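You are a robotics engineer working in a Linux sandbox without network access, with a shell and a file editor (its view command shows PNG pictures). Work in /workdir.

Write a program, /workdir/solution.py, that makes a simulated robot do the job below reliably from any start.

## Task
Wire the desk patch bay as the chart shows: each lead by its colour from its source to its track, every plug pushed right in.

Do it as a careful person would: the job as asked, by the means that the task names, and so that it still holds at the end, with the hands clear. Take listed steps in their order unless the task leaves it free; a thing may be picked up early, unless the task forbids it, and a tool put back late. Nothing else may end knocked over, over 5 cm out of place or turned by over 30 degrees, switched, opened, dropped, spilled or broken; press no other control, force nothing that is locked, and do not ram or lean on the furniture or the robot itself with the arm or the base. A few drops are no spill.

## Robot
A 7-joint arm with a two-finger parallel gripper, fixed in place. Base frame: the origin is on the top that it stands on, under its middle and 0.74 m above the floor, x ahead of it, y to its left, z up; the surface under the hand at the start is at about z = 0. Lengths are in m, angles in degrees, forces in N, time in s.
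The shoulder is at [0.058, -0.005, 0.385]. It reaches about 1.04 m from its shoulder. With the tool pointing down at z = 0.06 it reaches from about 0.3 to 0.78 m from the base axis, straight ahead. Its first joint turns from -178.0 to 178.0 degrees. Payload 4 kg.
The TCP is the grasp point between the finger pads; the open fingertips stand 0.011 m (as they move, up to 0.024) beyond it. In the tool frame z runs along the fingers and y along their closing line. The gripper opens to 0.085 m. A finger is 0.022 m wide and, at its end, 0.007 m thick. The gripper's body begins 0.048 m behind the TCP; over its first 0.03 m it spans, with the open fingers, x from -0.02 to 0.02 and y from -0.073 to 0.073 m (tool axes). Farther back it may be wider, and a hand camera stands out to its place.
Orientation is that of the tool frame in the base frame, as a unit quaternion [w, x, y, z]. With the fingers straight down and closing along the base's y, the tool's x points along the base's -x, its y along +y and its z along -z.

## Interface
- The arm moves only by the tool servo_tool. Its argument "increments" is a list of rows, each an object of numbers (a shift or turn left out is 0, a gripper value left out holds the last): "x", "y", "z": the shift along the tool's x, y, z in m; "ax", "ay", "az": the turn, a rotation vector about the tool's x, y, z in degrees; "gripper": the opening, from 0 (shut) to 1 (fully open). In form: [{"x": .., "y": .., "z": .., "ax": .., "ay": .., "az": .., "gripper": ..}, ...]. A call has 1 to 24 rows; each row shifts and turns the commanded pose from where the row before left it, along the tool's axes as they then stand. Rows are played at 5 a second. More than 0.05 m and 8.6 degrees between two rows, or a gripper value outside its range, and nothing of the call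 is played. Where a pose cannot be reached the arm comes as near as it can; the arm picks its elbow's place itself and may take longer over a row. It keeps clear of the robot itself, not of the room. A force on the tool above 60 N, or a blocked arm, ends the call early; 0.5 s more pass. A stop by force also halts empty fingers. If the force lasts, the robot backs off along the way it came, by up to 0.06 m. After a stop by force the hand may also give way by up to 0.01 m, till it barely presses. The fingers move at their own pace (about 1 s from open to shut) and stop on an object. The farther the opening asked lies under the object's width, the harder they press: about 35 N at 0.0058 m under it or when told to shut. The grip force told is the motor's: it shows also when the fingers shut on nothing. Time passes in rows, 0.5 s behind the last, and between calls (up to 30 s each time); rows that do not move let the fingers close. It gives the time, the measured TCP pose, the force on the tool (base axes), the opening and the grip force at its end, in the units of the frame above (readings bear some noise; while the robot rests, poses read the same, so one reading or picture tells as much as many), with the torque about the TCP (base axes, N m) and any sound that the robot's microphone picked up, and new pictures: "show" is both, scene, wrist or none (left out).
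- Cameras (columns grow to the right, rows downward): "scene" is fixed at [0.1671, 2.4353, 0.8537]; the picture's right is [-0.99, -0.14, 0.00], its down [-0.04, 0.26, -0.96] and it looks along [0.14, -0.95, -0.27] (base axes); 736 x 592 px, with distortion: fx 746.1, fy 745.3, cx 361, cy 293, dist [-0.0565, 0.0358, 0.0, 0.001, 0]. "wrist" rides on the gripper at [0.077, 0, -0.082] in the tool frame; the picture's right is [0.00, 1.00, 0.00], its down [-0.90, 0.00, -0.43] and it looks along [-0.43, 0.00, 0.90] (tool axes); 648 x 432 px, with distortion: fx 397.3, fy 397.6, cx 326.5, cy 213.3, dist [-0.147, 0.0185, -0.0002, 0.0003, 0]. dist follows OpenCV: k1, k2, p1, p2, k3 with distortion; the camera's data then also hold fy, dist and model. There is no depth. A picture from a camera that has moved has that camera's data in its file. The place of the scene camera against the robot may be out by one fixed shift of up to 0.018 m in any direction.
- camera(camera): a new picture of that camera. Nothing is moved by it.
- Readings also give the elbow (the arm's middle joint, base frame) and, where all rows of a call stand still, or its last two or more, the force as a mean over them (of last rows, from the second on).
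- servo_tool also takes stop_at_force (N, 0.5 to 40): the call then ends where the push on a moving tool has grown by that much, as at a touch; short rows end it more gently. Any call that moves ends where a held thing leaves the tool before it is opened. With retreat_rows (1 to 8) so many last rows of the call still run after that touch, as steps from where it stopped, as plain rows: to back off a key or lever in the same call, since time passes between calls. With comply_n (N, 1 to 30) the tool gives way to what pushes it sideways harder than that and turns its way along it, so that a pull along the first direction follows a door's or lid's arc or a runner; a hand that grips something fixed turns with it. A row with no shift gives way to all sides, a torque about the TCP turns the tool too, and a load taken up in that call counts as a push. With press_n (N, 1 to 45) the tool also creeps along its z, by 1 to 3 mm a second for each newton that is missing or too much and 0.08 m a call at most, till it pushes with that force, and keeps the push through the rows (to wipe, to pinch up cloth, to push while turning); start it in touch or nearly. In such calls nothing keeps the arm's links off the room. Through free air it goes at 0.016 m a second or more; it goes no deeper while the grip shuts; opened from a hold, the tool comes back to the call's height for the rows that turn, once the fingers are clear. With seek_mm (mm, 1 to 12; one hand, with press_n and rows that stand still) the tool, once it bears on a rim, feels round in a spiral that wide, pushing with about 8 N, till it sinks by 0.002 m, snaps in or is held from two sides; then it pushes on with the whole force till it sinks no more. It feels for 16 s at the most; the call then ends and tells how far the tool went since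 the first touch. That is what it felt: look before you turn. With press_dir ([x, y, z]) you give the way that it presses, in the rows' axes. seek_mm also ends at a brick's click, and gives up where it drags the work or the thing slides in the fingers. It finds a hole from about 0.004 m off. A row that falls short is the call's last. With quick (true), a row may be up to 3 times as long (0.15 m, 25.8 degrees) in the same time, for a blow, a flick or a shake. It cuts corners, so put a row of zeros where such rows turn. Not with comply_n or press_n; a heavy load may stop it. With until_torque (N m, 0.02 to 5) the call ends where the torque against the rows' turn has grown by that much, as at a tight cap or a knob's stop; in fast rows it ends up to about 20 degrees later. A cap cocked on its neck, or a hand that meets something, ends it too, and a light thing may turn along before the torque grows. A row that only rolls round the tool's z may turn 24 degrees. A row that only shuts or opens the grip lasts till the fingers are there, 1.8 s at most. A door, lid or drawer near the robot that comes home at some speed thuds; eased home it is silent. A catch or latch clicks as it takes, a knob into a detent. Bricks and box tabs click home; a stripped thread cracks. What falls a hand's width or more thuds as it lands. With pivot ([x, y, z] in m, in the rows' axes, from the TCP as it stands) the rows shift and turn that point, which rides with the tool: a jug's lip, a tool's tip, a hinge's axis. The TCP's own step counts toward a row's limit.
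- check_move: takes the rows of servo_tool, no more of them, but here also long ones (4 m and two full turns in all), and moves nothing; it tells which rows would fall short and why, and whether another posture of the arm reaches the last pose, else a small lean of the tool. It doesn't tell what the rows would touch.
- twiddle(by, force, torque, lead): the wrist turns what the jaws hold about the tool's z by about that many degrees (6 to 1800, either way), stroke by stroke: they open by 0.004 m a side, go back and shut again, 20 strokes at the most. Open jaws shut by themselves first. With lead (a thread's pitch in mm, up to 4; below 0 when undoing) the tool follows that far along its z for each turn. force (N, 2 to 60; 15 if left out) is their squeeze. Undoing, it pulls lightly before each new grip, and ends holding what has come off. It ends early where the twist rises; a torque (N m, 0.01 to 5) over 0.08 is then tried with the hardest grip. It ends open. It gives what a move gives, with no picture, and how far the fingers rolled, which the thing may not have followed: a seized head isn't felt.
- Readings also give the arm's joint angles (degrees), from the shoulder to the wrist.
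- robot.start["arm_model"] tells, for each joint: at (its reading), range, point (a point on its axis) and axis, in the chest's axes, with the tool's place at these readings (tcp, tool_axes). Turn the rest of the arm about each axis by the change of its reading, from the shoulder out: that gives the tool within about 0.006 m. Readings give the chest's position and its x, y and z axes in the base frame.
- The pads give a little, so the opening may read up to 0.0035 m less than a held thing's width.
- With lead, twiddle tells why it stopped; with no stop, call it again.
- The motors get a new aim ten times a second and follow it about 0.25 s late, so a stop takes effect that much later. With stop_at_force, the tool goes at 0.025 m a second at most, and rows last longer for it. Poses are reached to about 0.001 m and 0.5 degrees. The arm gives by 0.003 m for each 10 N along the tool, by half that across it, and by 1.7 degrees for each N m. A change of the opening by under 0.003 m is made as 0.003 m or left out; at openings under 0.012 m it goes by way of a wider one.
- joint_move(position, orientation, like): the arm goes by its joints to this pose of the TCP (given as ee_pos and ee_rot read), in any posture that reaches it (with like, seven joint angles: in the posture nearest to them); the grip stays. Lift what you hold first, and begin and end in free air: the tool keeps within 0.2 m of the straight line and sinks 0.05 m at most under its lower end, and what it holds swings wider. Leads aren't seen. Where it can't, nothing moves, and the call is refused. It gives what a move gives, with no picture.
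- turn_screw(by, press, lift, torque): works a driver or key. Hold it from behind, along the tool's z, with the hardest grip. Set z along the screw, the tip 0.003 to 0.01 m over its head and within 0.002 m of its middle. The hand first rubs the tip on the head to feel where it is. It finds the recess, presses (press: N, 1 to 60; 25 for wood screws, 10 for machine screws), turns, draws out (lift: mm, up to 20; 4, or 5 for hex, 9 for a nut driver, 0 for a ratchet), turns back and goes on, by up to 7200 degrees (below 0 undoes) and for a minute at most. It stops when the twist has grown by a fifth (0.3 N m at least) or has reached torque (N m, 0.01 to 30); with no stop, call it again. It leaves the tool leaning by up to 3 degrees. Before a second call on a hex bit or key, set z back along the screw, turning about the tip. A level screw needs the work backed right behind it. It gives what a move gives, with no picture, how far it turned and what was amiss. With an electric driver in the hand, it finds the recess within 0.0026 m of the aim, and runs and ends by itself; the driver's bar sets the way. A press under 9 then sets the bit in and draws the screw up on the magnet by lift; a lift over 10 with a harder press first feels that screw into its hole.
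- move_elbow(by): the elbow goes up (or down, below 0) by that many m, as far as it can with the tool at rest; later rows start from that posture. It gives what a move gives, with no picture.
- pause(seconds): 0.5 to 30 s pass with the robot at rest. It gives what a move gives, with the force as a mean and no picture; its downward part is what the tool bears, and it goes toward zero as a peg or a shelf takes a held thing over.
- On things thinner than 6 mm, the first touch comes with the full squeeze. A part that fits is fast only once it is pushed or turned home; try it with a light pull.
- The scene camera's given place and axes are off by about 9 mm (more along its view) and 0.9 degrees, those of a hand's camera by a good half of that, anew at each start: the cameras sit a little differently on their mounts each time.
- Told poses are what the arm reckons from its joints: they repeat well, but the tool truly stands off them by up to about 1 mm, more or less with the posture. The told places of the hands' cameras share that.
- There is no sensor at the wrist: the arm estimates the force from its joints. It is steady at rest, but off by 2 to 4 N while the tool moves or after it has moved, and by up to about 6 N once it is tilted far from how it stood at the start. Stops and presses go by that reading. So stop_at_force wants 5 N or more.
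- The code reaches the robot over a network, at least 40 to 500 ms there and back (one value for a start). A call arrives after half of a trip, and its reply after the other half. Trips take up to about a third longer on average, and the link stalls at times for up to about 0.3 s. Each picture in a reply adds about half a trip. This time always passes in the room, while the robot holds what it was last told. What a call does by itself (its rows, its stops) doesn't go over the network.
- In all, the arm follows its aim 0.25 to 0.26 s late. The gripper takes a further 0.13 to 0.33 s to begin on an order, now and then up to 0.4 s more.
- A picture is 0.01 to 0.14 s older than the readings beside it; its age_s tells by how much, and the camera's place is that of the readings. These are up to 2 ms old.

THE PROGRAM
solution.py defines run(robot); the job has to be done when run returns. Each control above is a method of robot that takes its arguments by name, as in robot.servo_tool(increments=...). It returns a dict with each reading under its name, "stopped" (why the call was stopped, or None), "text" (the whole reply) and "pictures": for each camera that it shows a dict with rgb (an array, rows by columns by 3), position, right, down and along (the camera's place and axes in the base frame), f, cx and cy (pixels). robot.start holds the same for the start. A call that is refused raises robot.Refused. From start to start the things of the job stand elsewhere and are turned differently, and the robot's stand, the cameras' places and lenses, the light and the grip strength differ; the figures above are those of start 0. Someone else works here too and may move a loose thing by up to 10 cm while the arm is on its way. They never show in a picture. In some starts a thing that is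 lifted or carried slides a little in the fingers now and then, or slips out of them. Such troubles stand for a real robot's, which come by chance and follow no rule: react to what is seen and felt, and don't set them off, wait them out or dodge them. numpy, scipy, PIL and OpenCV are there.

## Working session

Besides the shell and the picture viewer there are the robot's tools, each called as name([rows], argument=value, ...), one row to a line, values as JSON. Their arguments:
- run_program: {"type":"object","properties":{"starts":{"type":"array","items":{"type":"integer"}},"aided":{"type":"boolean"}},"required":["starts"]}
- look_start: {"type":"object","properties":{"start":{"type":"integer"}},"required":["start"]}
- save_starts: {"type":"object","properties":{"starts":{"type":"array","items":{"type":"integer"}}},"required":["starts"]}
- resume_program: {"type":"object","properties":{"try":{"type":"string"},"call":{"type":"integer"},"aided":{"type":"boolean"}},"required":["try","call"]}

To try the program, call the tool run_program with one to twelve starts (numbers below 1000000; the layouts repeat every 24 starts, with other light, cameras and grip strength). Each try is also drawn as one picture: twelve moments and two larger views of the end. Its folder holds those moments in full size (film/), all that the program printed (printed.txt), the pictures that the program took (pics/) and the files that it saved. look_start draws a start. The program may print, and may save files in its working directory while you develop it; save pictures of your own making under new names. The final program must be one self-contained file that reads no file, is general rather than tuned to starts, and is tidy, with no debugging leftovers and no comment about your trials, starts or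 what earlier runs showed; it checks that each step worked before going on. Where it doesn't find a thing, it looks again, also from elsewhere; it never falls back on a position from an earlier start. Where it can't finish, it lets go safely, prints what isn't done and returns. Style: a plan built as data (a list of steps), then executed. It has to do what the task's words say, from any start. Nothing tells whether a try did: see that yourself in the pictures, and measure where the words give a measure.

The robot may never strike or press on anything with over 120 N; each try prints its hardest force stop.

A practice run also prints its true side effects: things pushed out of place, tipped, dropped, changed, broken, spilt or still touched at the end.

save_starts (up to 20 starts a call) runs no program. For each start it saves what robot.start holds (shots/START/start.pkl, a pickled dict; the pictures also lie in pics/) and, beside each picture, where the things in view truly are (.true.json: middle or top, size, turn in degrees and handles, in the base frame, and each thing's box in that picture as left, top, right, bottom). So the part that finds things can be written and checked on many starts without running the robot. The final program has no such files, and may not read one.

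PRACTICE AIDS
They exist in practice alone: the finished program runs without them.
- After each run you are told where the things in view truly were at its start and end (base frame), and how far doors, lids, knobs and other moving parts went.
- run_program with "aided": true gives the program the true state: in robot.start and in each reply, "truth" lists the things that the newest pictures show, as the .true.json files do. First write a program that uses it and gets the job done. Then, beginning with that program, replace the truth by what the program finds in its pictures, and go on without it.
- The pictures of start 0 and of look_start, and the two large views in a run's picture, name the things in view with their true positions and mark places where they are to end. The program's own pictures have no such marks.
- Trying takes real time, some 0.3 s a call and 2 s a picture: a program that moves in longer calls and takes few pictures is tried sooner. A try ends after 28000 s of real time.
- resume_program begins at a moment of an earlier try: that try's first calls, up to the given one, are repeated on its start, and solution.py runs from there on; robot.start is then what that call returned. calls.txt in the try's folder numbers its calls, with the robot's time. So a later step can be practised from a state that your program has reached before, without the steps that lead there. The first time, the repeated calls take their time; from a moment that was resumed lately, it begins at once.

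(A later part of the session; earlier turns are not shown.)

```bash
cd /workdir && cat src/i_job.py
```

```text
# ---------------------------------------------------------------- the job

SHOULDER = TIP + BARREL - SHAFT


class Job:
    def __init__(self, robot):
        self.arm = Arm(robot)
        self.room = Room(self.arm)
        self.views = []
        self.bay = self.sight = self.planner = self.holding = None
        self.wiring, self.last_seen = {}, {}

    # ---- looking

    def look(self):
        self.views = self.views[-39:] + [self.arm.look()]
        return self.views[-1]

    def look_round(self, target, distance, elevations, count):
        """Pictures of target from several sides."""
        views = []
        for _ in range(count):
            views += filter(None, [self.look_at(target, (distance, distance * 1.2), elevations, views)])
        return views

    def map_table(self, but):
        self.planner.map_table([view for view in self.views if view.camera.p[2] > 0.2][-16:], but)

    def survey_the_cables(self):
        views = self.look_round(self.bay.out((0.0, -0.04, 0.03)), 0.38, (45, 60, 80), 4)
        for colour in self.wiring:
            if any(socket in self.room.pegs for socket in self.sockets(colour)):
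                self.room.cords[colour] = self.sight.cable(views, colour)
        self.planner.known.clear()

    def look_at(self, target, distances, elevations, unlike=()):
        """A picture of target from another side than those in unlike, or None."""
        mount = self.arm.lens.mount
        sides = [view.camera.p - target for view in unlike]
        poses = [pose for pose in self.room.viewpoints(target, distances, elevations)
                 if all(between((pose @ mount).p - target, side) > 25 for side in sides)]
        if len(sides) > 1:
            poses.sort(key=lambda pose: abs(between((pose @ mount).p - target, np.cross(*sides[-2:])) - 90) < 18)
        for pose in poses[:12:3]:
            if self.room.travel(pose):
                return self.look()
        return None

    def find_the_bay(self):
        arm, foot = self.arm, flat(self.arm.joints.shoulder)
        arm.open_to(OPEN)
        first = bearing(arm.pose.p - foot) / 2
        for reach, swing in itertools.product((0.33, 0.5, 0.2), (0, 35, -35, 70, -70)):
            way = heading(first + swing)
            if self.room.travel(arm.aimed(foot + way * 0.4 + UP * 0.62, foot + way * reach, way)):
                self.bay = find_bay(self.look())
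                if self.bay:
                    return
        raise Halted("the patch bay was not found")

    def read_the_chart(self):
        self.look_at(self.bay.p, (0.5,), (70, 85), self.views[-1:])
        self.bay = facing_front(calibrate(self.arm.lens, self.views, self.bay)[0], self.views)
        tried = []
        for flip in (0, 0, 0, 180, 180, 180):
            bay = Pose(self.bay.p, turn(UP, flip) @ self.bay.R)
            target, mount = bay.out((0.0, 0.3, 0.12)), self.arm.lens.mount
            poses = [pose for pose in self.room.viewpoints(target, (0.45, 0.55), (50, 65))
                     if between(flat(target - (pose @ mount).p), bay.R[:, 1]) < 50 and pose.p[2] > 0.35
                     and abs(pose.R[:, 1] @ bay.R[:, 0]) > 0.75
                     and all(pose.angle_to(other) > 20 for other in tried)]
            if not any(self.room.travel(pose) for pose in poses[:4]):
                continue
            tried.append(self.arm.pose)
            found = find_chart(self.look(), bay)
            grey = table_grey(self.views, bay)
            self.wiring = found and read_chart(self.views[-1], found[1], grey)
            if self.wiring:
                self.bay = bay
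                self.room.solids.update(chart_solids(found[0]), **bay_solids(bay))
                self.sight = Sight(bay, self.room, grey)
                return
        raise Halted("the chart could not be read")

    def measure_the_bay(self):
        """Takes close pictures with the hand turned and tilted, to fix the sockets and the camera."""
        arm, views = self.arm, []
        poses = self.room.viewpoints(self.bay.p, (0.26,), (50, 65, 85))
        while poses and len(views) < 6:
            apart = [min([pose.angle_to(view.tool) for view in views] + [70]) for pose in poses]
            pose = poses.pop(int(np.argmax(np.array(apart) - 0.15 * np.arange(len(poses)))))
            if self.room.travel(pose):
                views.append(self.look())
        self.bay, count = calibrate(arm.lens, views, self.bay)
        if count < 24:
            raise Halted("too few sockets were seen")
        self.room.solids.update(bay_solids(self.bay))
        self.sight.bay, self.room.front = self.bay, -self.bay.R[:, 1]
        self.planner = Planner(self.room, self.sight)

    def look_over_table(self):
        places = ((-0.33, -0.05), (0.0, -0.2), (0.33, -0.05))
        views = [self.look_at(self.bay.out((x, y, -BAY_HEIGHT)), (0.55,), (55, 70, 85)) for x, y in places]
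        return list(filter(None, views))

    def survey_the_table(self):
        views = self.look_over_table()
        for colour in self.wiring:
            plugs = self.sight.plugs(views, colour, self.is_loose)
            if plugs:
                self.last_seen[colour] = np.mean([plug.middle for plug in plugs], 0)
        self.map_table(COLOURS)
        self.planner.spread_fan()

    def far_to_near(self, row):
        side = np.sign(self.bay.into(self.arm.joints.shoulder)[0])
        return sorted(self.wiring, key=lambda colour: side * self.wiring[colour][row])

    def track_order(self):
        """The leads from the far end on, but each after those that lie where it is to be laid out."""
        planner, order = self.planner, []

        def litter(but):
            self.map_table(but)
            rests = {colour: planner.rest(track, planner.fan[track])
                     for colour in self.wiring for track in self.sockets(colour)[:1]}
            return {colour: planner.strip(rest.at(-0.19), rest.way, 0.26, 0.12) for colour, rest in rests.items()}

        clear, by = litter(COLOURS), {other: litter(set(COLOURS) - {other}) for other in self.wiring}
        for colour in self.far_to_near(TRACK):
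            order += [other for other in by if by[other][colour] > clear[colour] + 0.015] + [colour]
        return list(dict.fromkeys(order))

    def is_loose(self, place):
        """Whether a plug there would be a loose one on the table or the bay."""
        x, y, _ = self.bay.into(place)
        return abs(x) < 0.75 and -0.45 < y < 0.35 and all(
            np.linalg.norm(points[2] - place) > 0.018 for points in self.room.pegs.values())

    def find(self, colour):
        """The loose plugs of a colour that two close pictures agree on; searches if need be."""
        places = [self.last_seen[colour]] if colour in self.last_seen else []
        sweep = [self.bay.out((x, y, -BAY_HEIGHT)) for y in (-0.15, 0.1) for x in (0.0, -0.35, 0.35)]
        while places or sweep:
            if not places:
                view = self.look_at(sweep.pop(0), (0.5,), (55, 70, 85))
                places = [plug.middle for plug in self.sight.plugs([view], colour, self.is_loose)] if view else []
                continue
            place, views = places.pop(0), []
            for _ in range(4):
                views += filter(None, [self.look_at(place, (0.3, 0.36), (45, 60, 75, 88), views)])
                plugs = self.sight.plugs(views, colour, self.is_loose) if views else []
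                sure = [plug for plug in plugs if sum(self.sight.shows(view, colour, plug) for view in views) > 1]
                if plugs:
                    place = self.last_seen[colour] = np.mean([plug.middle for plug in sure or plugs], 0)
                if sure:
                    return sure, views
                if len(views) > 1 and not plugs:
                    break
        raise Halted(f"no loose {colour} plug was found")

    # ---- handling

    def take(self, colour, grip, views, then=()):
        """Closes in on a grip by eye and pinches there; None if the arm can't get there."""
        arm = self.arm
        if not self.room.travel(grip.before, [grip.pose, *then]):
            return None
        self.planner.shunned.append(grip.pose)
        grip = self.checked(colour, grip, views)
        arm.move([grip.pose + grip.side * 0.016], step=0.015)
        grip = self.checked(colour, grip, self.views[-1:])
        free = arm.force
        arm.move([grip.pose + grip.side * 0.012, grip.pose], step=0.006)
        arm.move([grip.pose])
        if arm.force[2] - free[2] > 12:
            raise Halted("the fingers came down on something")
        arm.open_to(0.0)
        if not -0.0015 < arm.gap - 2 * grip.radius < 0.002:
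            raise Halted(f"the fingers shut to {arm.gap * 1000:.1f} mm")
        self.planner.shunned.pop()
        grip.held = grip.plug.moved(arm.pose.inverse())
        self.holding = colour, grip
        return grip

    def checked(self, colour, grip, views):
        """The grip as a new picture from close by corrects it."""
        view = self.look()
        if grip.radius == CABLE_RADIUS:
            across = grip.plug.middle + np.outer(np.arange(-0.009, 0.0091, 0.001), grip.pose.R[:, 1])
            if self.sight.read(view, colour, across)[:, 0].max() > 0.4:
                return grip
        else:
            for others in (views, []):
                plug = self.sight.settle([*others, view, view], colour, grip.plug)
                if self.sight.shows(view, colour, plug):
                    return grip.fitted(plug)
        raise Halted(f"the {colour} lead is not where it was")

    def measure_held(self, doubt):
        """Looks how the plug lies between the pads."""
        colour, grip = self.holding
        view = self.look()
        if self.arm.gap < PLUG_RADIUS:
            raise Halted(f"the {colour} plug has slipped out")
        grip.held = in_hand(view, grip.held, doubt)
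        return grip.held

    def let_go(self):
        """Opens the fingers and draws the hand back and up."""
        arm, self.holding = self.arm, None
        arm.open_to(RELEASE)
        arm.shift(-0.03 * arm.pose.R[:, 2], 0.015)
        arm.shift(UP * 0.06 - 0.04 * arm.pose.R[:, 2], 0.025)
        arm.open_to(OPEN)

    def pick_up(self, colour, views, choices):
        """Lifts a lead by the first of the (grip, path) choices that the arm can do."""
        routed = [(grip, self.room.onward(grip, path)) for grip, path in choices]
        for grip, then in [choice for choice in routed if choice[1]] + [(g, [g.lifted]) for g, _ in routed[:2]]:
            if self.take(colour, grip, views, then):
                self.arm.move([self.holding[1].lifted], step=0.02)
                return True
        return False

    def fetch(self, colour, plugs, views, track):
        """Takes a lead any way it can, and lays it where a plug can be gripped for its socket."""
        self.look_over_table()
        self.map_table([colour])
        grips = self.planner.any_grips(plugs, self.sight.pieces(views, colour, plugs), views)
        for grip in grips[:2] + grips[2:20:5]:
            lanes = self.planner.lanes(grip, track)
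            if self.pick_up(colour, views, [(grip, lane) for lane in lanes[:4]]):
                return self.lay_down(colour, grip, lanes)
        raise Halted(f"the {colour} lead can't be reached")

    def lay_down(self, colour, grip, lanes):
        for start, end in lanes[:8]:
            if self.room.travel(start, [end], DANGLE):
                self.arm.servo([{}] * 5)
                self.arm.move([end], step=0.015)
                self.last_seen[colour] = flat(end.out(grip.held.middle) + (start.p - end.p) * (
                    0.2 if grip.radius == PLUG_RADIUS else 0.5))
                return self.let_go()
        raise Halted(f"there is no way to a free place for the {colour} lead")

    def lay_back(self, colour, paths):
        """Lays the held plug of a lead that is in its track down at its rest."""
        for path in paths[:6]:
            if self.arm.can_follow(path):
                self.arm.move(path, step=0.02, angle=6)
                self.last_seen[colour] = flat(path[-1].p)
                return self.let_go()
        raise Halted(f"there is no way back to the {colour} plug's rest")

    def put_down(self):
        """Frees the hand after a step that did not work; a held lead is laid down first."""
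        arm = self.arm
        if self.holding and self.arm.servo([{}])["finger_gap"] > CABLE_RADIUS:
            colour, grip = self.holding
            track = self.sockets(colour)[0]
            try:
                if track in self.room.pegs:
                    return self.lay_back(colour, self.planner.returns(arm.pose, grip, track))
                self.map_table([colour])
                return self.lay_down(colour, grip, self.planner.lanes(grip, track))
            except Halted:
                arm.shift(UP * min(0.07 - arm.pose.p[2], 0.0), 0.02, stop_at_force=8)
        self.let_go()

    def first_end(self, colour):
        """Puts one of a lead's plugs into its track, and lays the other one down in front."""
        track, planner = self.sockets(colour)[0], self.planner
        for _ in range(3):
            self.look_at(self.bay.out((0.0, -0.2, -BAY_HEIGHT)), (0.55,), (65, 85))
            plugs, views = self.find(colour)
            self.map_table([colour, *self.room.cords])
            rests = planner.rests(track)
            plans = [(grip.cost + plan[0] + abs(grip.angle - 40) / 30, grip, plan[3])
                     for plug in plugs for grip in planner.plug_grips(plug, views)[:8]
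                     for plan in planner.to_first(grip.held, track, rests, planner.entries_at(track, grip.angle))[:1]]
            plans.sort(key=lambda plan: plan[0])
            if not self.pick_up(colour, views, [plan[1:] for plan in plans[:4]]):
                self.fetch(colour, plugs, views, track)
                continue
            held = self.measure_held(2.0)
            for _, facing, rest, path in planner.to_first(held, track, rests, planner.entries(track, held)):
                if self.room.travel(path[0], [*path[1:], path[-1] + UP * -0.04], DANGLE):
                    self.arm.servo([{}] * 8)
                    self.last_seen[colour] = rest.middle
                    self.arm.move(path[1:], step=0.015, angle=6)
                    self.insert(track, facing)
                    return self.survey_the_cables()
            raise Halted(f"there is no way to track {track[1] + 1}")
        raise Halted(f"the {colour} plugs can't be gripped")

    def second_end(self, colour):
        """Takes a lead's other plug over to its source."""
        track, source = self.sockets(colour)
        for _ in range(2):
            (plug, *_), views = self.find(colour)
            for cost, grip, facing, path in self.planner.to_second(plug, views, track, source):
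                if cost < 20 and self.take(colour, grip, views, [*path, path[-1] + UP * -0.04]):
                    self.arm.move(path[:1], step=0.015)
                    change = upright(grip.held, facing, UP).inverse() @ upright(self.measure_held(2.0), facing, UP)
                    self.arm.move([pose @ change for pose in path[1:]], step=0.02, angle=6)
                    self.insert(source, facing)
                    return self.survey_the_cables()
            self.straighten(colour, plug, views, track)
        raise Halted(f"the second {colour} plug can't be gripped")

    def straighten(self, colour, plug, views, track):
        """Takes a lead's second plug any way it can, and lays it at its rest."""
        for grip in self.planner.any_grips([plug], [], views)[:12:2]:
            paths = [path for path in self.planner.returns(grip.pose, grip, track)[:4]
                     if self.arm.joints.postures([grip.before, grip.pose, *path])]
            if paths and self.take(colour, grip, views, paths[0]):
                return self.lay_back(colour, paths)
        raise Halted(f"the second {colour} plug can't be reached")

    def sockets(self, colour):
        return tuple(zip((TRACK, SOURCE), self.wiring[colour]))

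    def press(self, force, **options):
        """Pushes straight down with a force."""
        down = (-UP @ self.arm.pose.R).tolist()
        self.arm.servo([{}] * 10, press_n=force, press_dir=down, **options)

    def push(self, forces, free):
        """Pushes down harder and harder, giving way sideways in between, and eases off."""
        for force in forces:
            self.arm.shift(flat(self.arm.force - free) / 3000)
            self.press(force + free[2])
        self.ease_off(free)

    def ease_off(self, free):
        for _ in range(5):
            load = self.arm.force - free
            if load[2] < 4:
                return
            self.arm.shift(load / 2500)

    def aim(self, socket, facing):
        """Brings the held plug's tip over a socket, by pictures of both; returns the socket's mouth."""
        arm = self.arm
        for _ in range(3):
            mouth, held, view = self.bay.out(SOCKETS[socket]), self.measure_held(0.7), self.views[-1]
            pixel = ring_centre(view, self.bay, SOCKETS[socket], 0.003)
            if pixel is not None:
                ray = unit(view.rays(pixel))
                mouth = view.camera.p + ray * ((mouth - view.camera.p) @ ray)
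            hover = upright(held, facing, mouth + UP * HOVER)
            settled = np.linalg.norm(hover.p - arm.pose.p) < 0.003 and hover.angle_to(arm.pose) < 3
            arm.move([hover], step=0.006, angle=4)
            if settled:
                break
        return mouth

    def insert(self, socket, facing):
        arm, (colour, grip) = self.arm, self.holding
        for _ in range(3):
            mouth = self.aim(socket, facing)
            entry = upright(grip.held, facing, mouth + UP * 0.003)
            arm.move([entry], step=0.006)
            arm.move([entry])
            free = arm.force
            arm.shift(UP * -0.012, 0.003, stop_at_force=6)
            if arm.pose.p[2] > entry.p[2] - 0.009:
                self.press(10, seek_mm=5)
            if arm.pose.p[2] < entry.p[2] - 0.009:
                break
            self.ease_off(free)
            arm.move([entry + UP * HOVER], step=0.006)
        else:
            raise Halted(f"the {colour} plug did not find its socket")
        self.push((14, 23), free)
        self.room.pegs[socket] = mouth + np.outer([0.0, 0.009, 0.018, 0.03, 0.043], UP)
        self.planner.known.clear()
        self.holding = None
        self.push_home(mouth, upright(grip.held, facing, mouth).R)

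    def push_home(self, mouth, R):
        """Looks at a standing plug and, while it is not home, pushes it down by its shoulder."""
        arm, corner = self.arm, np.array([PAD_HALF, 0.0, PAD_END])
        arm.open_to(RELEASE)
        for forces in ((18, 30), (25, 42), (30, 44), None):
            proud = stands_proud(self.look(), mouth)
            if proud < 0.001:
                return self.let_go()
            if forces is None:
                raise Halted("the plug did not go home")
            above = Pose(mouth + UP * (SHOULDER + proud + 0.003) - R @ corner, R)
            arm.move([arm.pose + UP * 0.005, above], step=0.01)
            arm.move([above])
            arm.open_to(0.0)
            self.push(forces, arm.force)
            arm.open_to(RELEASE)


def run(robot):
    job = Job(robot)
    for step in (job.find_the_bay, job.read_the_chart, job.measure_the_bay, job.survey_the_table):
        step()
    plan = ([(job.first_end, colour) for colour in job.track_order()]
            + [(job.second_end, colour) for colour in job.far_to_near(SOURCE)])
    for step, colour in plan:
        track, source = job.sockets(colour)
        for _ in range(3):
            if (track in job.room.pegs) == (step == job.first_end) or source in job.room.pegs:
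                break
            try:
                step(colour)
            except Halted:
                job.put_down()
```

```bash
cd /workdir && cat src/e_sight.py src/c_bay.py
```

```text
# ---------------------------------------------------------------- plugs and cables in pictures

# Distances along a plug, from the middle of its barrel toward its tip.
TIP, BARREL, BOOT = 0.0485, 0.0145, -0.0245
PLUG_RADIUS, SHAFT_RADIUS, CABLE_RADIUS = 0.0065, 0.0032, 0.0025
SHAFT = 0.03
# Points round the barrel of a plug that is home, from its socket's mouth.
STANDING = np.array([heading(degrees) * PLUG_RADIUS + UP * z
                     for degrees in range(0, 360, 45) for z in (0.0, TIP + BARREL - SHAFT)])


class Plug:
    """The middle of a plug's barrel, and the way that its tip points."""

    def __init__(self, middle, way, score=1.0):
        self.middle, self.way, self.score = np.asarray(middle, float), unit(way), score

    def at(self, along):
        return self.middle + np.multiply.outer(along, self.way)

    def moved(self, pose):
        return Plug(pose.out(self.middle), pose.R @ self.way, self.score)


def ramp(x, low, high):
    return np.clip((x - low) / (high - low), 0.0, 1.0)


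def table_grey(views, bay):
    """The table's colour round the bay: the measure for white and for brightness."""
    grid = level_grid(bay, np.arange(-0.4, 0.4, 0.01), np.arange(-0.2, 0.15, 0.01), -BAY_HEIGHT)
    rgb = np.concatenate([sample(view.rgb, view.pixels(grid))[view.lens.holds(view.pixels(grid))]
                          for view in views])
    value = rgb.max(1)
    return np.median(rgb[value > 0.6 * np.percentile(value, 75)], 0).astype(np.float32)


class Sight:
    """Finds plugs and cables by their colour in any number of views."""

    # Spots of a plug's outline, as (along, across).
    INSIDE = list(itertools.product((-0.012, -0.006, 0.0, 0.006, 0.0125), (-0.005, 0.0, 0.005)))
    BESIDE = list(itertools.product((-0.01, 0.0, 0.01), (-0.0083, 0.0083)))
    AHEAD = [(0.0175, -0.003), (0.0175, 0.003), (0.027, -0.005), (0.027, 0.005)]
    ON_BOOT = [(-0.018, -0.0015), (-0.018, 0.0015), (-0.021, 0.0)]
    ON_CABLE = list(itertools.product((-0.029, -0.036), (-0.0025, 0.0, 0.0025)))
    SPOTS = np.array(INSIDE + BESIDE + AHEAD + ON_BOOT + ON_CABLE)
    PARTS = np.cumsum([len(INSIDE), len(BESIDE), len(AHEAD), len(ON_BOOT)])

    def __init__(self, bay, room, grey):
        self.bay, self.solids, self.pegs, self.grey = bay, room.solids, room.pegs, grey
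        self.random = np.random.default_rng(0)
        rise = np.linspace(-1, 1, 160)
        self.ways = heading(np.arange(160) * 137.5) * np.sqrt(1 - rise ** 2)[:, None] + np.outer(rise, UP)

    def shadow(self, view, things):
        """A mask of the pixels that these convex sets of points cover."""
        mask = np.zeros(view.grey.shape, np.uint8)
        for points in things:
            pixels = view.pixels(points)
            pixels = pixels[pixels[:, 0] > -1e3]
            if len(pixels) > 2:
                cv2.fillConvexPoly(mask, cv2.convexHull(np.int32(pixels)), 1)
        return cv2.dilate(mask, np.ones((5, 5), np.uint8))

    def layers(self, view, colour):
        """By pixel, as bytes: how well it has the colour, how dark it is, whether it tells anything."""
        if colour not in view.layers:
            rgb = cv2.GaussianBlur(view.rgb, (0, 0), 0.6) / self.grey
            hue, strength, value = cv2.split(cv2.cvtColor(rgb, cv2.COLOR_RGB2HSV))
            plain = np.float32((strength < 0.2) & (value > 0.5) & (value < 1.45))
            lighter = (value * (cv2.blur(plain, (71, 71)) + 0.02)
                       / (cv2.blur(plain * value, (71, 71)) + 0.02))
            hidden = [self.solids["chart"].edges(0.03)]
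            if colour in HUES:
                tint = (ramp(np.abs(wrap(hue - HUES[colour])), *((14, 8) if HUES[colour] < 90 else (40, 25)))
                        * ramp(strength, *((0.25, 0.65) if HUES[colour] < 90 else (0.18, 0.5))) * ramp(value, 0.04, 0.1))
            elif colour == "white":
                tint = ramp(lighter, 1.1, 1.45) * ramp(strength, 0.35, 0.25)
                hidden += [Box((-0.15, y, 0), (0.15, y + 0.016, 0), self.bay).edges(0.03)
                           for y in (-0.062, 0.046)]
                hidden += list(self.bay.out(SOCKETS.reshape(-1, 1, 3) + RING * heading(np.arange(0.0, 360.0, 45.0))))
            else:
                tint = (ramp(lighter, 1.35, 1.25) * ramp(strength, 0.25, 0.18)
                        * ramp(value, 0.25, 0.4))
            hidden += [view.tool.out(box.edges(0.012)) for box in hand_boxes(view.gap)[:8]]
            hidden += [peg[0] + STANDING for peg in self.pegs.values()]
            valid = 255 - 255 * self.shadow(view, hidden)
            layers = np.dstack([tint, ramp(lighter, 0.75, 0.45), np.ones_like(tint)])
            view.layers[colour] = np.uint8(layers * valid[..., None])
        return view.layers[colour]

    def read(self, view, colour, points):
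        """The layers at points; what the bay hides tells nothing."""
        values = sample(self.layers(view, colour), view.pixels(points)) / np.float32(255)
        return values * ~self.solids["bay"].hides(view.camera.p, points)[..., None]

    def scores(self, views, colour, middles, ways):
        """How well plugs at these places and ways match the views, from 0 to about 1."""
        total, weight = 0.0, 0.15
        for view in views:
            across = np.cross(ways, unit(middles - view.camera.p))
            side_on = ramp(np.linalg.norm(across, axis=1), 0.3, 0.75)
            points = (middles[:, None] + self.SPOTS[:, :1] * ways[:, None]
                      + self.SPOTS[:, 1:] * unit(across)[:, None])
            values = sample(self.layers(view, colour), view.pixels(points)) / np.float32(255)
            inside, beside, ahead, boot, cable = np.split(values, self.PARTS, 1)
            seen = inside[..., 2].mean(1) * ~self.solids["bay"].hides(view.camera.p, middles)
            barrel = inside[..., 0].sum(1) / np.maximum(inside[..., 2].sum(1), 1.0)
            ends = (boot[..., 1].mean(1) + cable[..., 0].reshape(-1, 2, 3).max(2).mean(1)
                    + 1 - ahead[..., 0].mean(1) - boot[..., 0].mean(1)) / 3
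            match = (barrel * (1 - 0.8 * beside[..., 0].mean(1))
                     * (side_on * (0.2 + 0.8 * ends) + (1 - side_on) * 0.6))
            total, weight = total + seen * match, weight + seen
        return total / weight

    def ground(self, points):
        return BAY_HEIGHT * (self.solids["bay"].distance(flat(points) + UP * 0.01) < 0)

    def refine(self, views, colour, plug, lying=False):
        """The best match near a plug, free in space or touching the table."""
        middle, way = plug.middle, plug.way
        for spread in 0.003 * 0.7 ** np.arange(7):
            middles = middle + self.random.normal(0, spread, (250, 3))
            ways = unit(way + self.random.normal(0, spread * 60, (250, 3)))
            if lying:
                ways[:, 2] = np.clip(ways[:, 2], -0.16, 0.0)
                middles[:, 2] = PLUG_RADIUS - ways[:, 2] * (TIP - SHAFT)
            scores = self.scores(views, colour, middles, unit(ways))
            best = np.argsort(-scores)[:20]
            middle, way = middles[best].mean(0), unit(ways[best].mean(0))
        return Plug(middle, way, scores[best].mean())

    def settle(self, views, colour, plug):
        """A refined plug, taken to lie on the table unless the views say otherwise."""
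        free = self.refine(views, colour, plug)
        if free.middle[2] > 0.03 or abs(free.way[2]) > 0.7:
            return free
        lying = self.refine(views, colour, free, lying=True)
        return lying if lying.score > free.score - 0.04 else free

    def shows(self, view, colour, plug):
        return self.scores([view], colour, plug.middle[None], plug.way[None])[0] > 0.33

    def seeds(self, views, colour):
        """Places in space where the colour is as thick as a barrel."""
        heights = np.arange(PLUG_RADIUS, 0.2, 0.004)
        ball = np.concatenate([np.eye(3), -np.eye(3)]) * 0.004
        seeds = []
        for view in views:
            depth = cv2.distanceTransform(np.uint8(self.layers(view, colour)[..., 0] > 127), cv2.DIST_L2, 5)
            depth = cv2.GaussianBlur(depth, (0, 0), 1.5)
            peaks = np.argwhere((depth > 1.2) & (depth == ndimage.maximum_filter(depth, 9)))
            for row, column in peaks:
                places = view.on_level([column, row], heights[:, None])
                radius = depth[row, column] * view.camera.into(places)[:, 2] / view.lens.focal[0]
                places = places[(radius > 0.0033) & (radius < 0.009)]
                if len(places):
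                    values = sum(self.read(other, colour, places[:, None] + ball).mean(1) for other in views)
                    fill = values[:, 0] / (values[:, 2] + 0.15) - places[:, 2] / 2
                    seeds.append((fill.max(), places[fill.argmax()]))
        kept = []
        for fill, place in sorted(seeds, key=lambda seed: -seed[0]):
            if fill > 0.35 and all(np.linalg.norm(place - other) > 0.007 for other in kept):
                kept.append(place)
        return kept[:40]

    def plugs(self, views, colour, wanted=lambda place: True):
        """The plugs of a colour, the best match first."""
        guesses = []
        for seed in filter(wanted, self.seeds(views, colour)):
            ways = np.repeat(self.ways, 5, 0)
            middles = seed + ways * np.tile(np.linspace(-0.008, 0.008, 5), len(self.ways))[:, None]
            scores = self.scores(views, colour, middles, ways)
            for along in (TIP, BOOT):
                ends = middles + ways * along
                scores -= 20 * np.maximum(self.ground(ends) - 0.004 - ends[:, 2], 0)
            guesses.append(Plug(middles[scores.argmax()], ways[scores.argmax()], scores.max()))
        found = []
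        for guess in sorted(guesses, key=lambda plug: -plug.score)[:8]:
            if all(np.linalg.norm(guess.middle - plug.middle) > 0.012 for plug in found):
                found.append(self.settle(views, colour, guess))
        found = [plug for plug in found if plug.score > 0.42 and wanted(plug.middle)]
        return sorted(found, key=lambda plug: -plug.score)[:2]

    def bare(self, views, points, but=()):
        """Whether the bare table, or one of the leads `but`, shows at points in the latest view."""
        bare = np.zeros(points.shape[:-1], bool)
        for view in views:
            values = self.read(view, "table", points)
            free = values[..., 0] > 0.5
            for colour in but:
                free |= ndimage.maximum_filter(self.read(view, colour, points)[..., 0], 5) > 0.4
            bare = np.where(values[..., 2] > 0.99, free, bare)
        return bare

    def cable(self, views, colour):
        """Points of a lead above and round the bay, where most of the views agree."""
        found = [np.zeros((0, 3))]
        for view in views:
            rows, columns = np.nonzero(self.layers(view, colour)[::2, ::2, 0] > 180)
            if len(rows):
                rays = unit(view.rays(2.0 * np.column_stack([columns, rows])))
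                points = (view.camera.p + rays * np.arange(0.1, 0.6, 0.003)[:, None, None]).reshape(-1, 3)
                inside = Box((-0.33, -0.25, -BAY_HEIGHT), (0.33, 0.22, 0.22), self.bay).distance(points) < 0
                found.append(points[inside & (self.solids["bay"].distance(points) > 0)])
        points = np.concatenate(found)
        if len(points):
            values = np.array([self.read(view, colour, points) for view in views])
            agree = np.sum(values[..., 0] > 0.4, 0)
            points = points[(agree >= 3) & (agree >= np.sum(values[..., 2] > 0.5, 0) - 1)]
        _, first, counts = np.unique(np.floor(points / 0.008), axis=0, return_index=True, return_counts=True)
        return points[first[counts > 2]]

    def pieces(self, views, colour, plugs):
        """Pieces of a cable that lie on the table, as plugs; the score is best at its middle."""
        ticks = np.arange(-0.27, 0.27, 0.0015)
        grid = level_grid(level_frame(flat(plugs[0].middle), 0.0), ticks, ticks, CABLE_RADIUS)
        values = np.array([self.read(view, colour, grid) for view in views])
        seen = values[..., 2] > 0.99
        mask = np.all((values[..., 0] > 0.4) | ~seen, 0) & seen.any(0)
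        for plug in plugs:
            mask &= Box((-0.012, -0.012, BOOT), (0.012, 0.012, TIP + 0.01),
                        Pose(plug.middle, axes(plug.way, UP + 0.01))).distance(grid) > 0
        parts = ndimage.label(ndimage.maximum_filter(mask, 7))[0]
        tails = np.min([np.linalg.norm(grid - plug.at(BOOT - 0.012), axis=2) for plug in plugs], 0) < 0.015
        points = grid[mask & np.isin(parts, parts[tails])]
        if not len(points):
            return []
        tree, pieces = cKDTree(points), []
        for point in points:
            near = points[tree.query_ball_point(point, 0.013)]
            reach = min(np.linalg.norm(point - plug.at(BOOT)) for plug in plugs)
            if len(near) < 25 or reach < 0.025 or any(np.linalg.norm(point - q.middle) < 0.012 for q in pieces):
                continue
            _, spread, ways = np.linalg.svd(near - near.mean(0), full_matrices=False)
            if spread[1] < 0.33 * spread[0] and 0.4 < len(near) / 58 < 1.5:
                pieces.append(Plug(near.mean(0), ways[0], min(reach / 0.12, 1.0)))
        return pieces


def edge_match(view, middles, ways):
    """By plug: how sharply the picture changes at the edges of its barrel, and of its shaft.

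    The plugs stand upright in the picture. An edge that runs on beside the tip is not the tip's.
    """
    if "slopes" not in view.layers:
        image = cv2.GaussianBlur(np.log(view.rgb + 12), (0, 0), 0.8)
        slopes = [np.linalg.norm(np.gradient(image, axis=k), axis=2) for k in (0, 1)]
        view.layers["slopes"] = [np.float32(slope / (slope + 0.14)) for slope in slopes]
    level, steep = view.layers["slopes"]
    across = unit(np.cross(ways, middles - view.camera.p))
    frames = np.stack([ways, across, np.cross(ways, across)], 1)

    def sharp(slope, along, radius, degrees=(-90.0, 90.0)):
        spots = [(a, radius * np.sin(d), radius * np.cos(d))
                 for a, d in itertools.product(np.atleast_1d(along), np.radians(degrees))]
        return sample(slope, view.pixels(middles[:, None] + np.array(spots) @ frames)).mean(1)

    arc = np.linspace(-1, 1, 7)
    barrel = (sharp(level, BOOT, 0.0028, 35 * arc)
              + 3 * sharp(level, (-BARREL, BARREL, TIP - SHAFT), PLUG_RADIUS, 60 * arc)
              + sharp(steep, np.linspace(0.009, 0.018, 7), PLUG_RADIUS))
    tip = (sharp(level, TIP - 0.001, 0.0027, 35 * arc) - 0.7 * sharp(level, TIP - 0.0005, 0.0048)
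           + (sharp(steep, TIP - 0.0012, 0.0027) + sharp(steep, TIP - 0.0025, 0.0031)) / 2)
    return barrel, sharp(steep, np.linspace(0.022, 0.044, 7), SHAFT_RADIUS) + tip / 2


def in_hand(view, held, doubt):
    """The plug between the pads, in the tool's frame; doubt tells how far it may be from held."""
    frame = np.array([held.way, np.cross(held.way, [0.0, 1.0, 0.0]), [0.0, 1.0, 0.0]])
    usual = np.array([0.003, 0.002, 0.001, 0.07, 0.03]) * doubt

    def plugs(v):
        return held.middle + v[:, :3] @ frame, unit(held.way + v[:, 3:] @ frame[1:])

    def scores(v):
        middles, ways = plugs(v)
        match = sum(edge_match(view, view.tool.out(middles), ways @ view.tool.R.T))
        return match - np.log1p((v / usual) ** 2).sum(1) / 20

    best = np.array(list(itertools.product(np.arange(-0.02, 0.02, 0.0004), np.arange(-0.008, 0.0081, 0.002),
                                           [0.0], np.arange(-0.4, 0.41, 0.04), [0.0])))
    random = np.random.default_rng(0)
    for spread in 0.75 ** np.arange(10):
        best = best[np.argsort(-scores(best))[:40]]
        steps = random.normal(0, spread, (600, 5)) * [0.0003, 0.001, 0.0003, 0.02, 0.01]
        best = np.concatenate([best, np.repeat(best, 15, 0) + steps])
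    best = best[[scores(best).argmax()]]
    return Plug(*(part[0] for part in plugs(best)), scores(best)[0])


def stands_proud(view, mouth):
    """How far the plug between the fingers stands out of its socket, by a picture from the side."""
    shifts = level_grid(Pose(mouth, axes(np.cross(UP, view.tool.R[:, 1]), UP)),
                        np.arange(-0.003, SHAFT, 0.0002), np.arange(-0.002, 0.0021, 0.0005)).reshape(-1, 3)
    match = edge_match(view, shifts + UP * (TIP - SHAFT), np.tile(-UP, (len(shifts), 1)))[0]
    return shifts[match.argmax(), 2] - mouth[2]

# ---------------------------------------------------------------- the patch bay

BAY_HEIGHT = 0.045
PITCH = 0.048
ROW_GAP = 0.064
RING = 0.0097
TRACK, SOURCE = 0, 1
SOCKETS = np.array([[((column - 2.5) * PITCH, (row - 0.5) * ROW_GAP, 0.0) for column in range(6)]
                    for row in (TRACK, SOURCE)])


def level_frame(origin, degrees):
    return Pose(origin, axes(UP, heading(degrees)))


def find_rings(view):
    """Places where a bright ring on a dark ground lies at the bay's height."""
    below = view.on_level(view.lens.centre, BAY_HEIGHT)
    ticks = np.arange(-0.5, 0.5, 0.0015)
    grid = level_grid(level_frame(below, 0.0), ticks, ticks)
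    shade = np.log(sample(view.grey, view.pixels(grid)) + 10)

    def around(radius):
        return np.array([ndimage.shift(shade, offset[:2] * radius / 0.0015, order=1, mode="nearest")
                         for offset in heading(np.arange(0.0, 360.0, 30.0))])

    score = np.sort(around(0.0065), 0)[1] - np.sort(around(0.0125), 0)[-4]
    score = cv2.GaussianBlur(score, (0, 0), 0.8)
    return grid[(score > 0.3) & (score == ndimage.maximum_filter(score, 11))]


def find_bay(view):
    """The bay's frame if the picture shows its sockets (it may be turned end for end), or None."""
    rings = find_rings(view)
    model = SOCKETS.reshape(-1, 3)
    best, most = None, 7
    for a, b in itertools.combinations(rings, 2):
        columns = round(np.linalg.norm(b - a) / PITCH)
        if not 2 <= columns <= 5 or abs(np.linalg.norm(b - a) / columns / PITCH - 1) > 0.06:
            continue
        R = axes(UP, b - a)
        for first in SOCKETS[:, :6 - columns].reshape(-1, 3):
            frame = Pose((a + b) / 2 - R @ (first + [columns * PITCH / 2, 0, 0]), R)
            misses = np.linalg.norm(frame.out(model)[:, None] - rings, axis=2).min(1)
            hit = (misses < 0.009).reshape(2, 6)
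            score = hit.sum() - misses[hit.ravel()].mean() * 50
            if hit[:, 0].any() and hit[:, 5].any() and score > most:
                best, most = frame, score
    return best


def ring_centre(view, frame, place, search):
    """The pixel of the middle of the ring near a place in the bay's frame, or None."""
    ticks = np.arange(-search - 0.013, search + 0.0131, 0.0005)
    spot = Pose(frame.out(place), frame.R)
    pixels = view.pixels(level_grid(spot, ticks, ticks))
    patch = np.log(sample(view.grey, pixels) + 10)
    radii = np.hypot(*np.mgrid[-24:25, -24:25]) * 0.0005
    template = ((radii < RING) & (radii > 0.002)).astype(np.float32)
    match = cv2.matchTemplate(patch, template, cv2.TM_CCOEFF_NORMED)
    _, quality, _, (i, j) = cv2.minMaxLoc(match)
    if not quality > 0.55:
        return None
    centre = np.array([ticks[i + 24], ticks[j + 24], 0.0])
    spokes = heading(np.arange(0.0, 360.0, 10.0))
    reach = np.arange(0.0058, 0.0136, 0.0002)
    for _ in range(2):
        pixels = view.pixels(spot.out(centre + spokes[:, None] * reach[:, None]))
        profile = sample(view.grey, pixels)
        inner, outer = profile[:, :6].mean(1), profile[:, -6:].mean(1)
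        share = (profile - outer[:, None]) / np.maximum(inner - outer, 1)[:, None]
        radius = reach[0] + 0.0002 * np.clip(share, 0, 1).sum(1)
        good = (inner > 1.4 * outer + 3) & view.lens.holds(pixels).all(1)
        terms = np.column_stack([spokes[:, :2], np.ones(len(spokes))])
        for limit in (0.001, 0.0005, 0.0004):
            if good.sum() < 24:
                return None
            fit = np.linalg.lstsq(terms[good], radius[good], rcond=None)[0]
            good &= np.abs(terms @ fit - radius) < limit
        centre[:2] += fit[:2]
    return view.pixels(spot.out(centre)) if abs(fit[2] - RING) < 0.001 else None


def calibrate(lens, views, frame):
    """Fits the bay's frame and the camera's seat to the rings; returns the frame and the count."""
    count = 0
    for search in (0.016, 0.004):
        seen = [(view.told, place, ring_centre(view, frame, place, search))
                for view in views for place in SOCKETS.reshape(-1, 3)]
        seen = [s for s in seen if s[2] is not None]
        if len(seen) < 6:
            break
        (eyes, turns), places = stacked([s[0] for s in seen]), np.array([s[1] for s in seen])
        pixels = np.array([s[2] for s in seen])

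        def parts(v):
            return level_frame(v[:3], v[3]), Pose(v[4:7], Rotation.from_rotvec(v[7:]).as_matrix())

        def misfit(v):
            bay, error = parts(v)
            told = np.einsum("ni,nij->nj", bay.out(places) - eyes, turns)
            return np.concatenate([(lens.pixels(error.into(told)) - pixels).ravel(), v[4:7] / 0.02,
                                   v[7:] / 0.03, [(v[2] - BAY_HEIGHT) / 0.002]])

        guess = np.concatenate([frame.p, [bearing(frame.R[:, 0])], np.zeros(6)])
        fit = least_squares(misfit, least_squares(misfit, guess, x_scale="jac").x, loss="soft_l1",
                            f_scale=0.7, x_scale="jac")
        frame, lens.error = parts(fit.x)
        count = int(np.sum(np.linalg.norm(fit.fun[:-7].reshape(-1, 2), axis=1) < 2))
    return frame, count


def facing_front(frame, views):
    """The frame with the tracks in front. Their label repeats itself from socket to socket."""
    step, repeat = 0.0005, {}
    for side in (-1, 1):
        grid = level_grid(frame, np.arange(-0.14, 0.14, step), side * np.arange(0.047, 0.056, step))
        scores = []
        for view in views:
            pixels = view.pixels(grid)
            if view.lens.holds(pixels).all():
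                strip = np.log(sample(view.grey, pixels) + 10)
                strip -= cv2.blur(strip, (31, 1))
                scores.append(max(np.corrcoef(strip[:, :-n].ravel(), strip[:, n:].ravel())[0, 1]
                                  for n in range(int(0.045 / step), int(0.051 / step))))
        repeat[side] = np.mean(scores) if scores else 0.0
    return frame if repeat[-1] >= repeat[1] else Pose(frame.p, turn(UP, 180) @ frame.R)



def bay_solids(frame):
    """The bay itself, the wall behind it, and the back of the desk, where other things stand."""
    return {"bay": Box((-0.153, -0.069, -BAY_HEIGHT), (0.153, 0.069, 0.0), frame),
            "wall": Box((-2.0, 0.42, -1.0), (2.0, 1.0, 2.0), frame),
            "back": Box((-2.0, 0.28, -1.0), (2.0, 1.0, 0.06), frame)}
```

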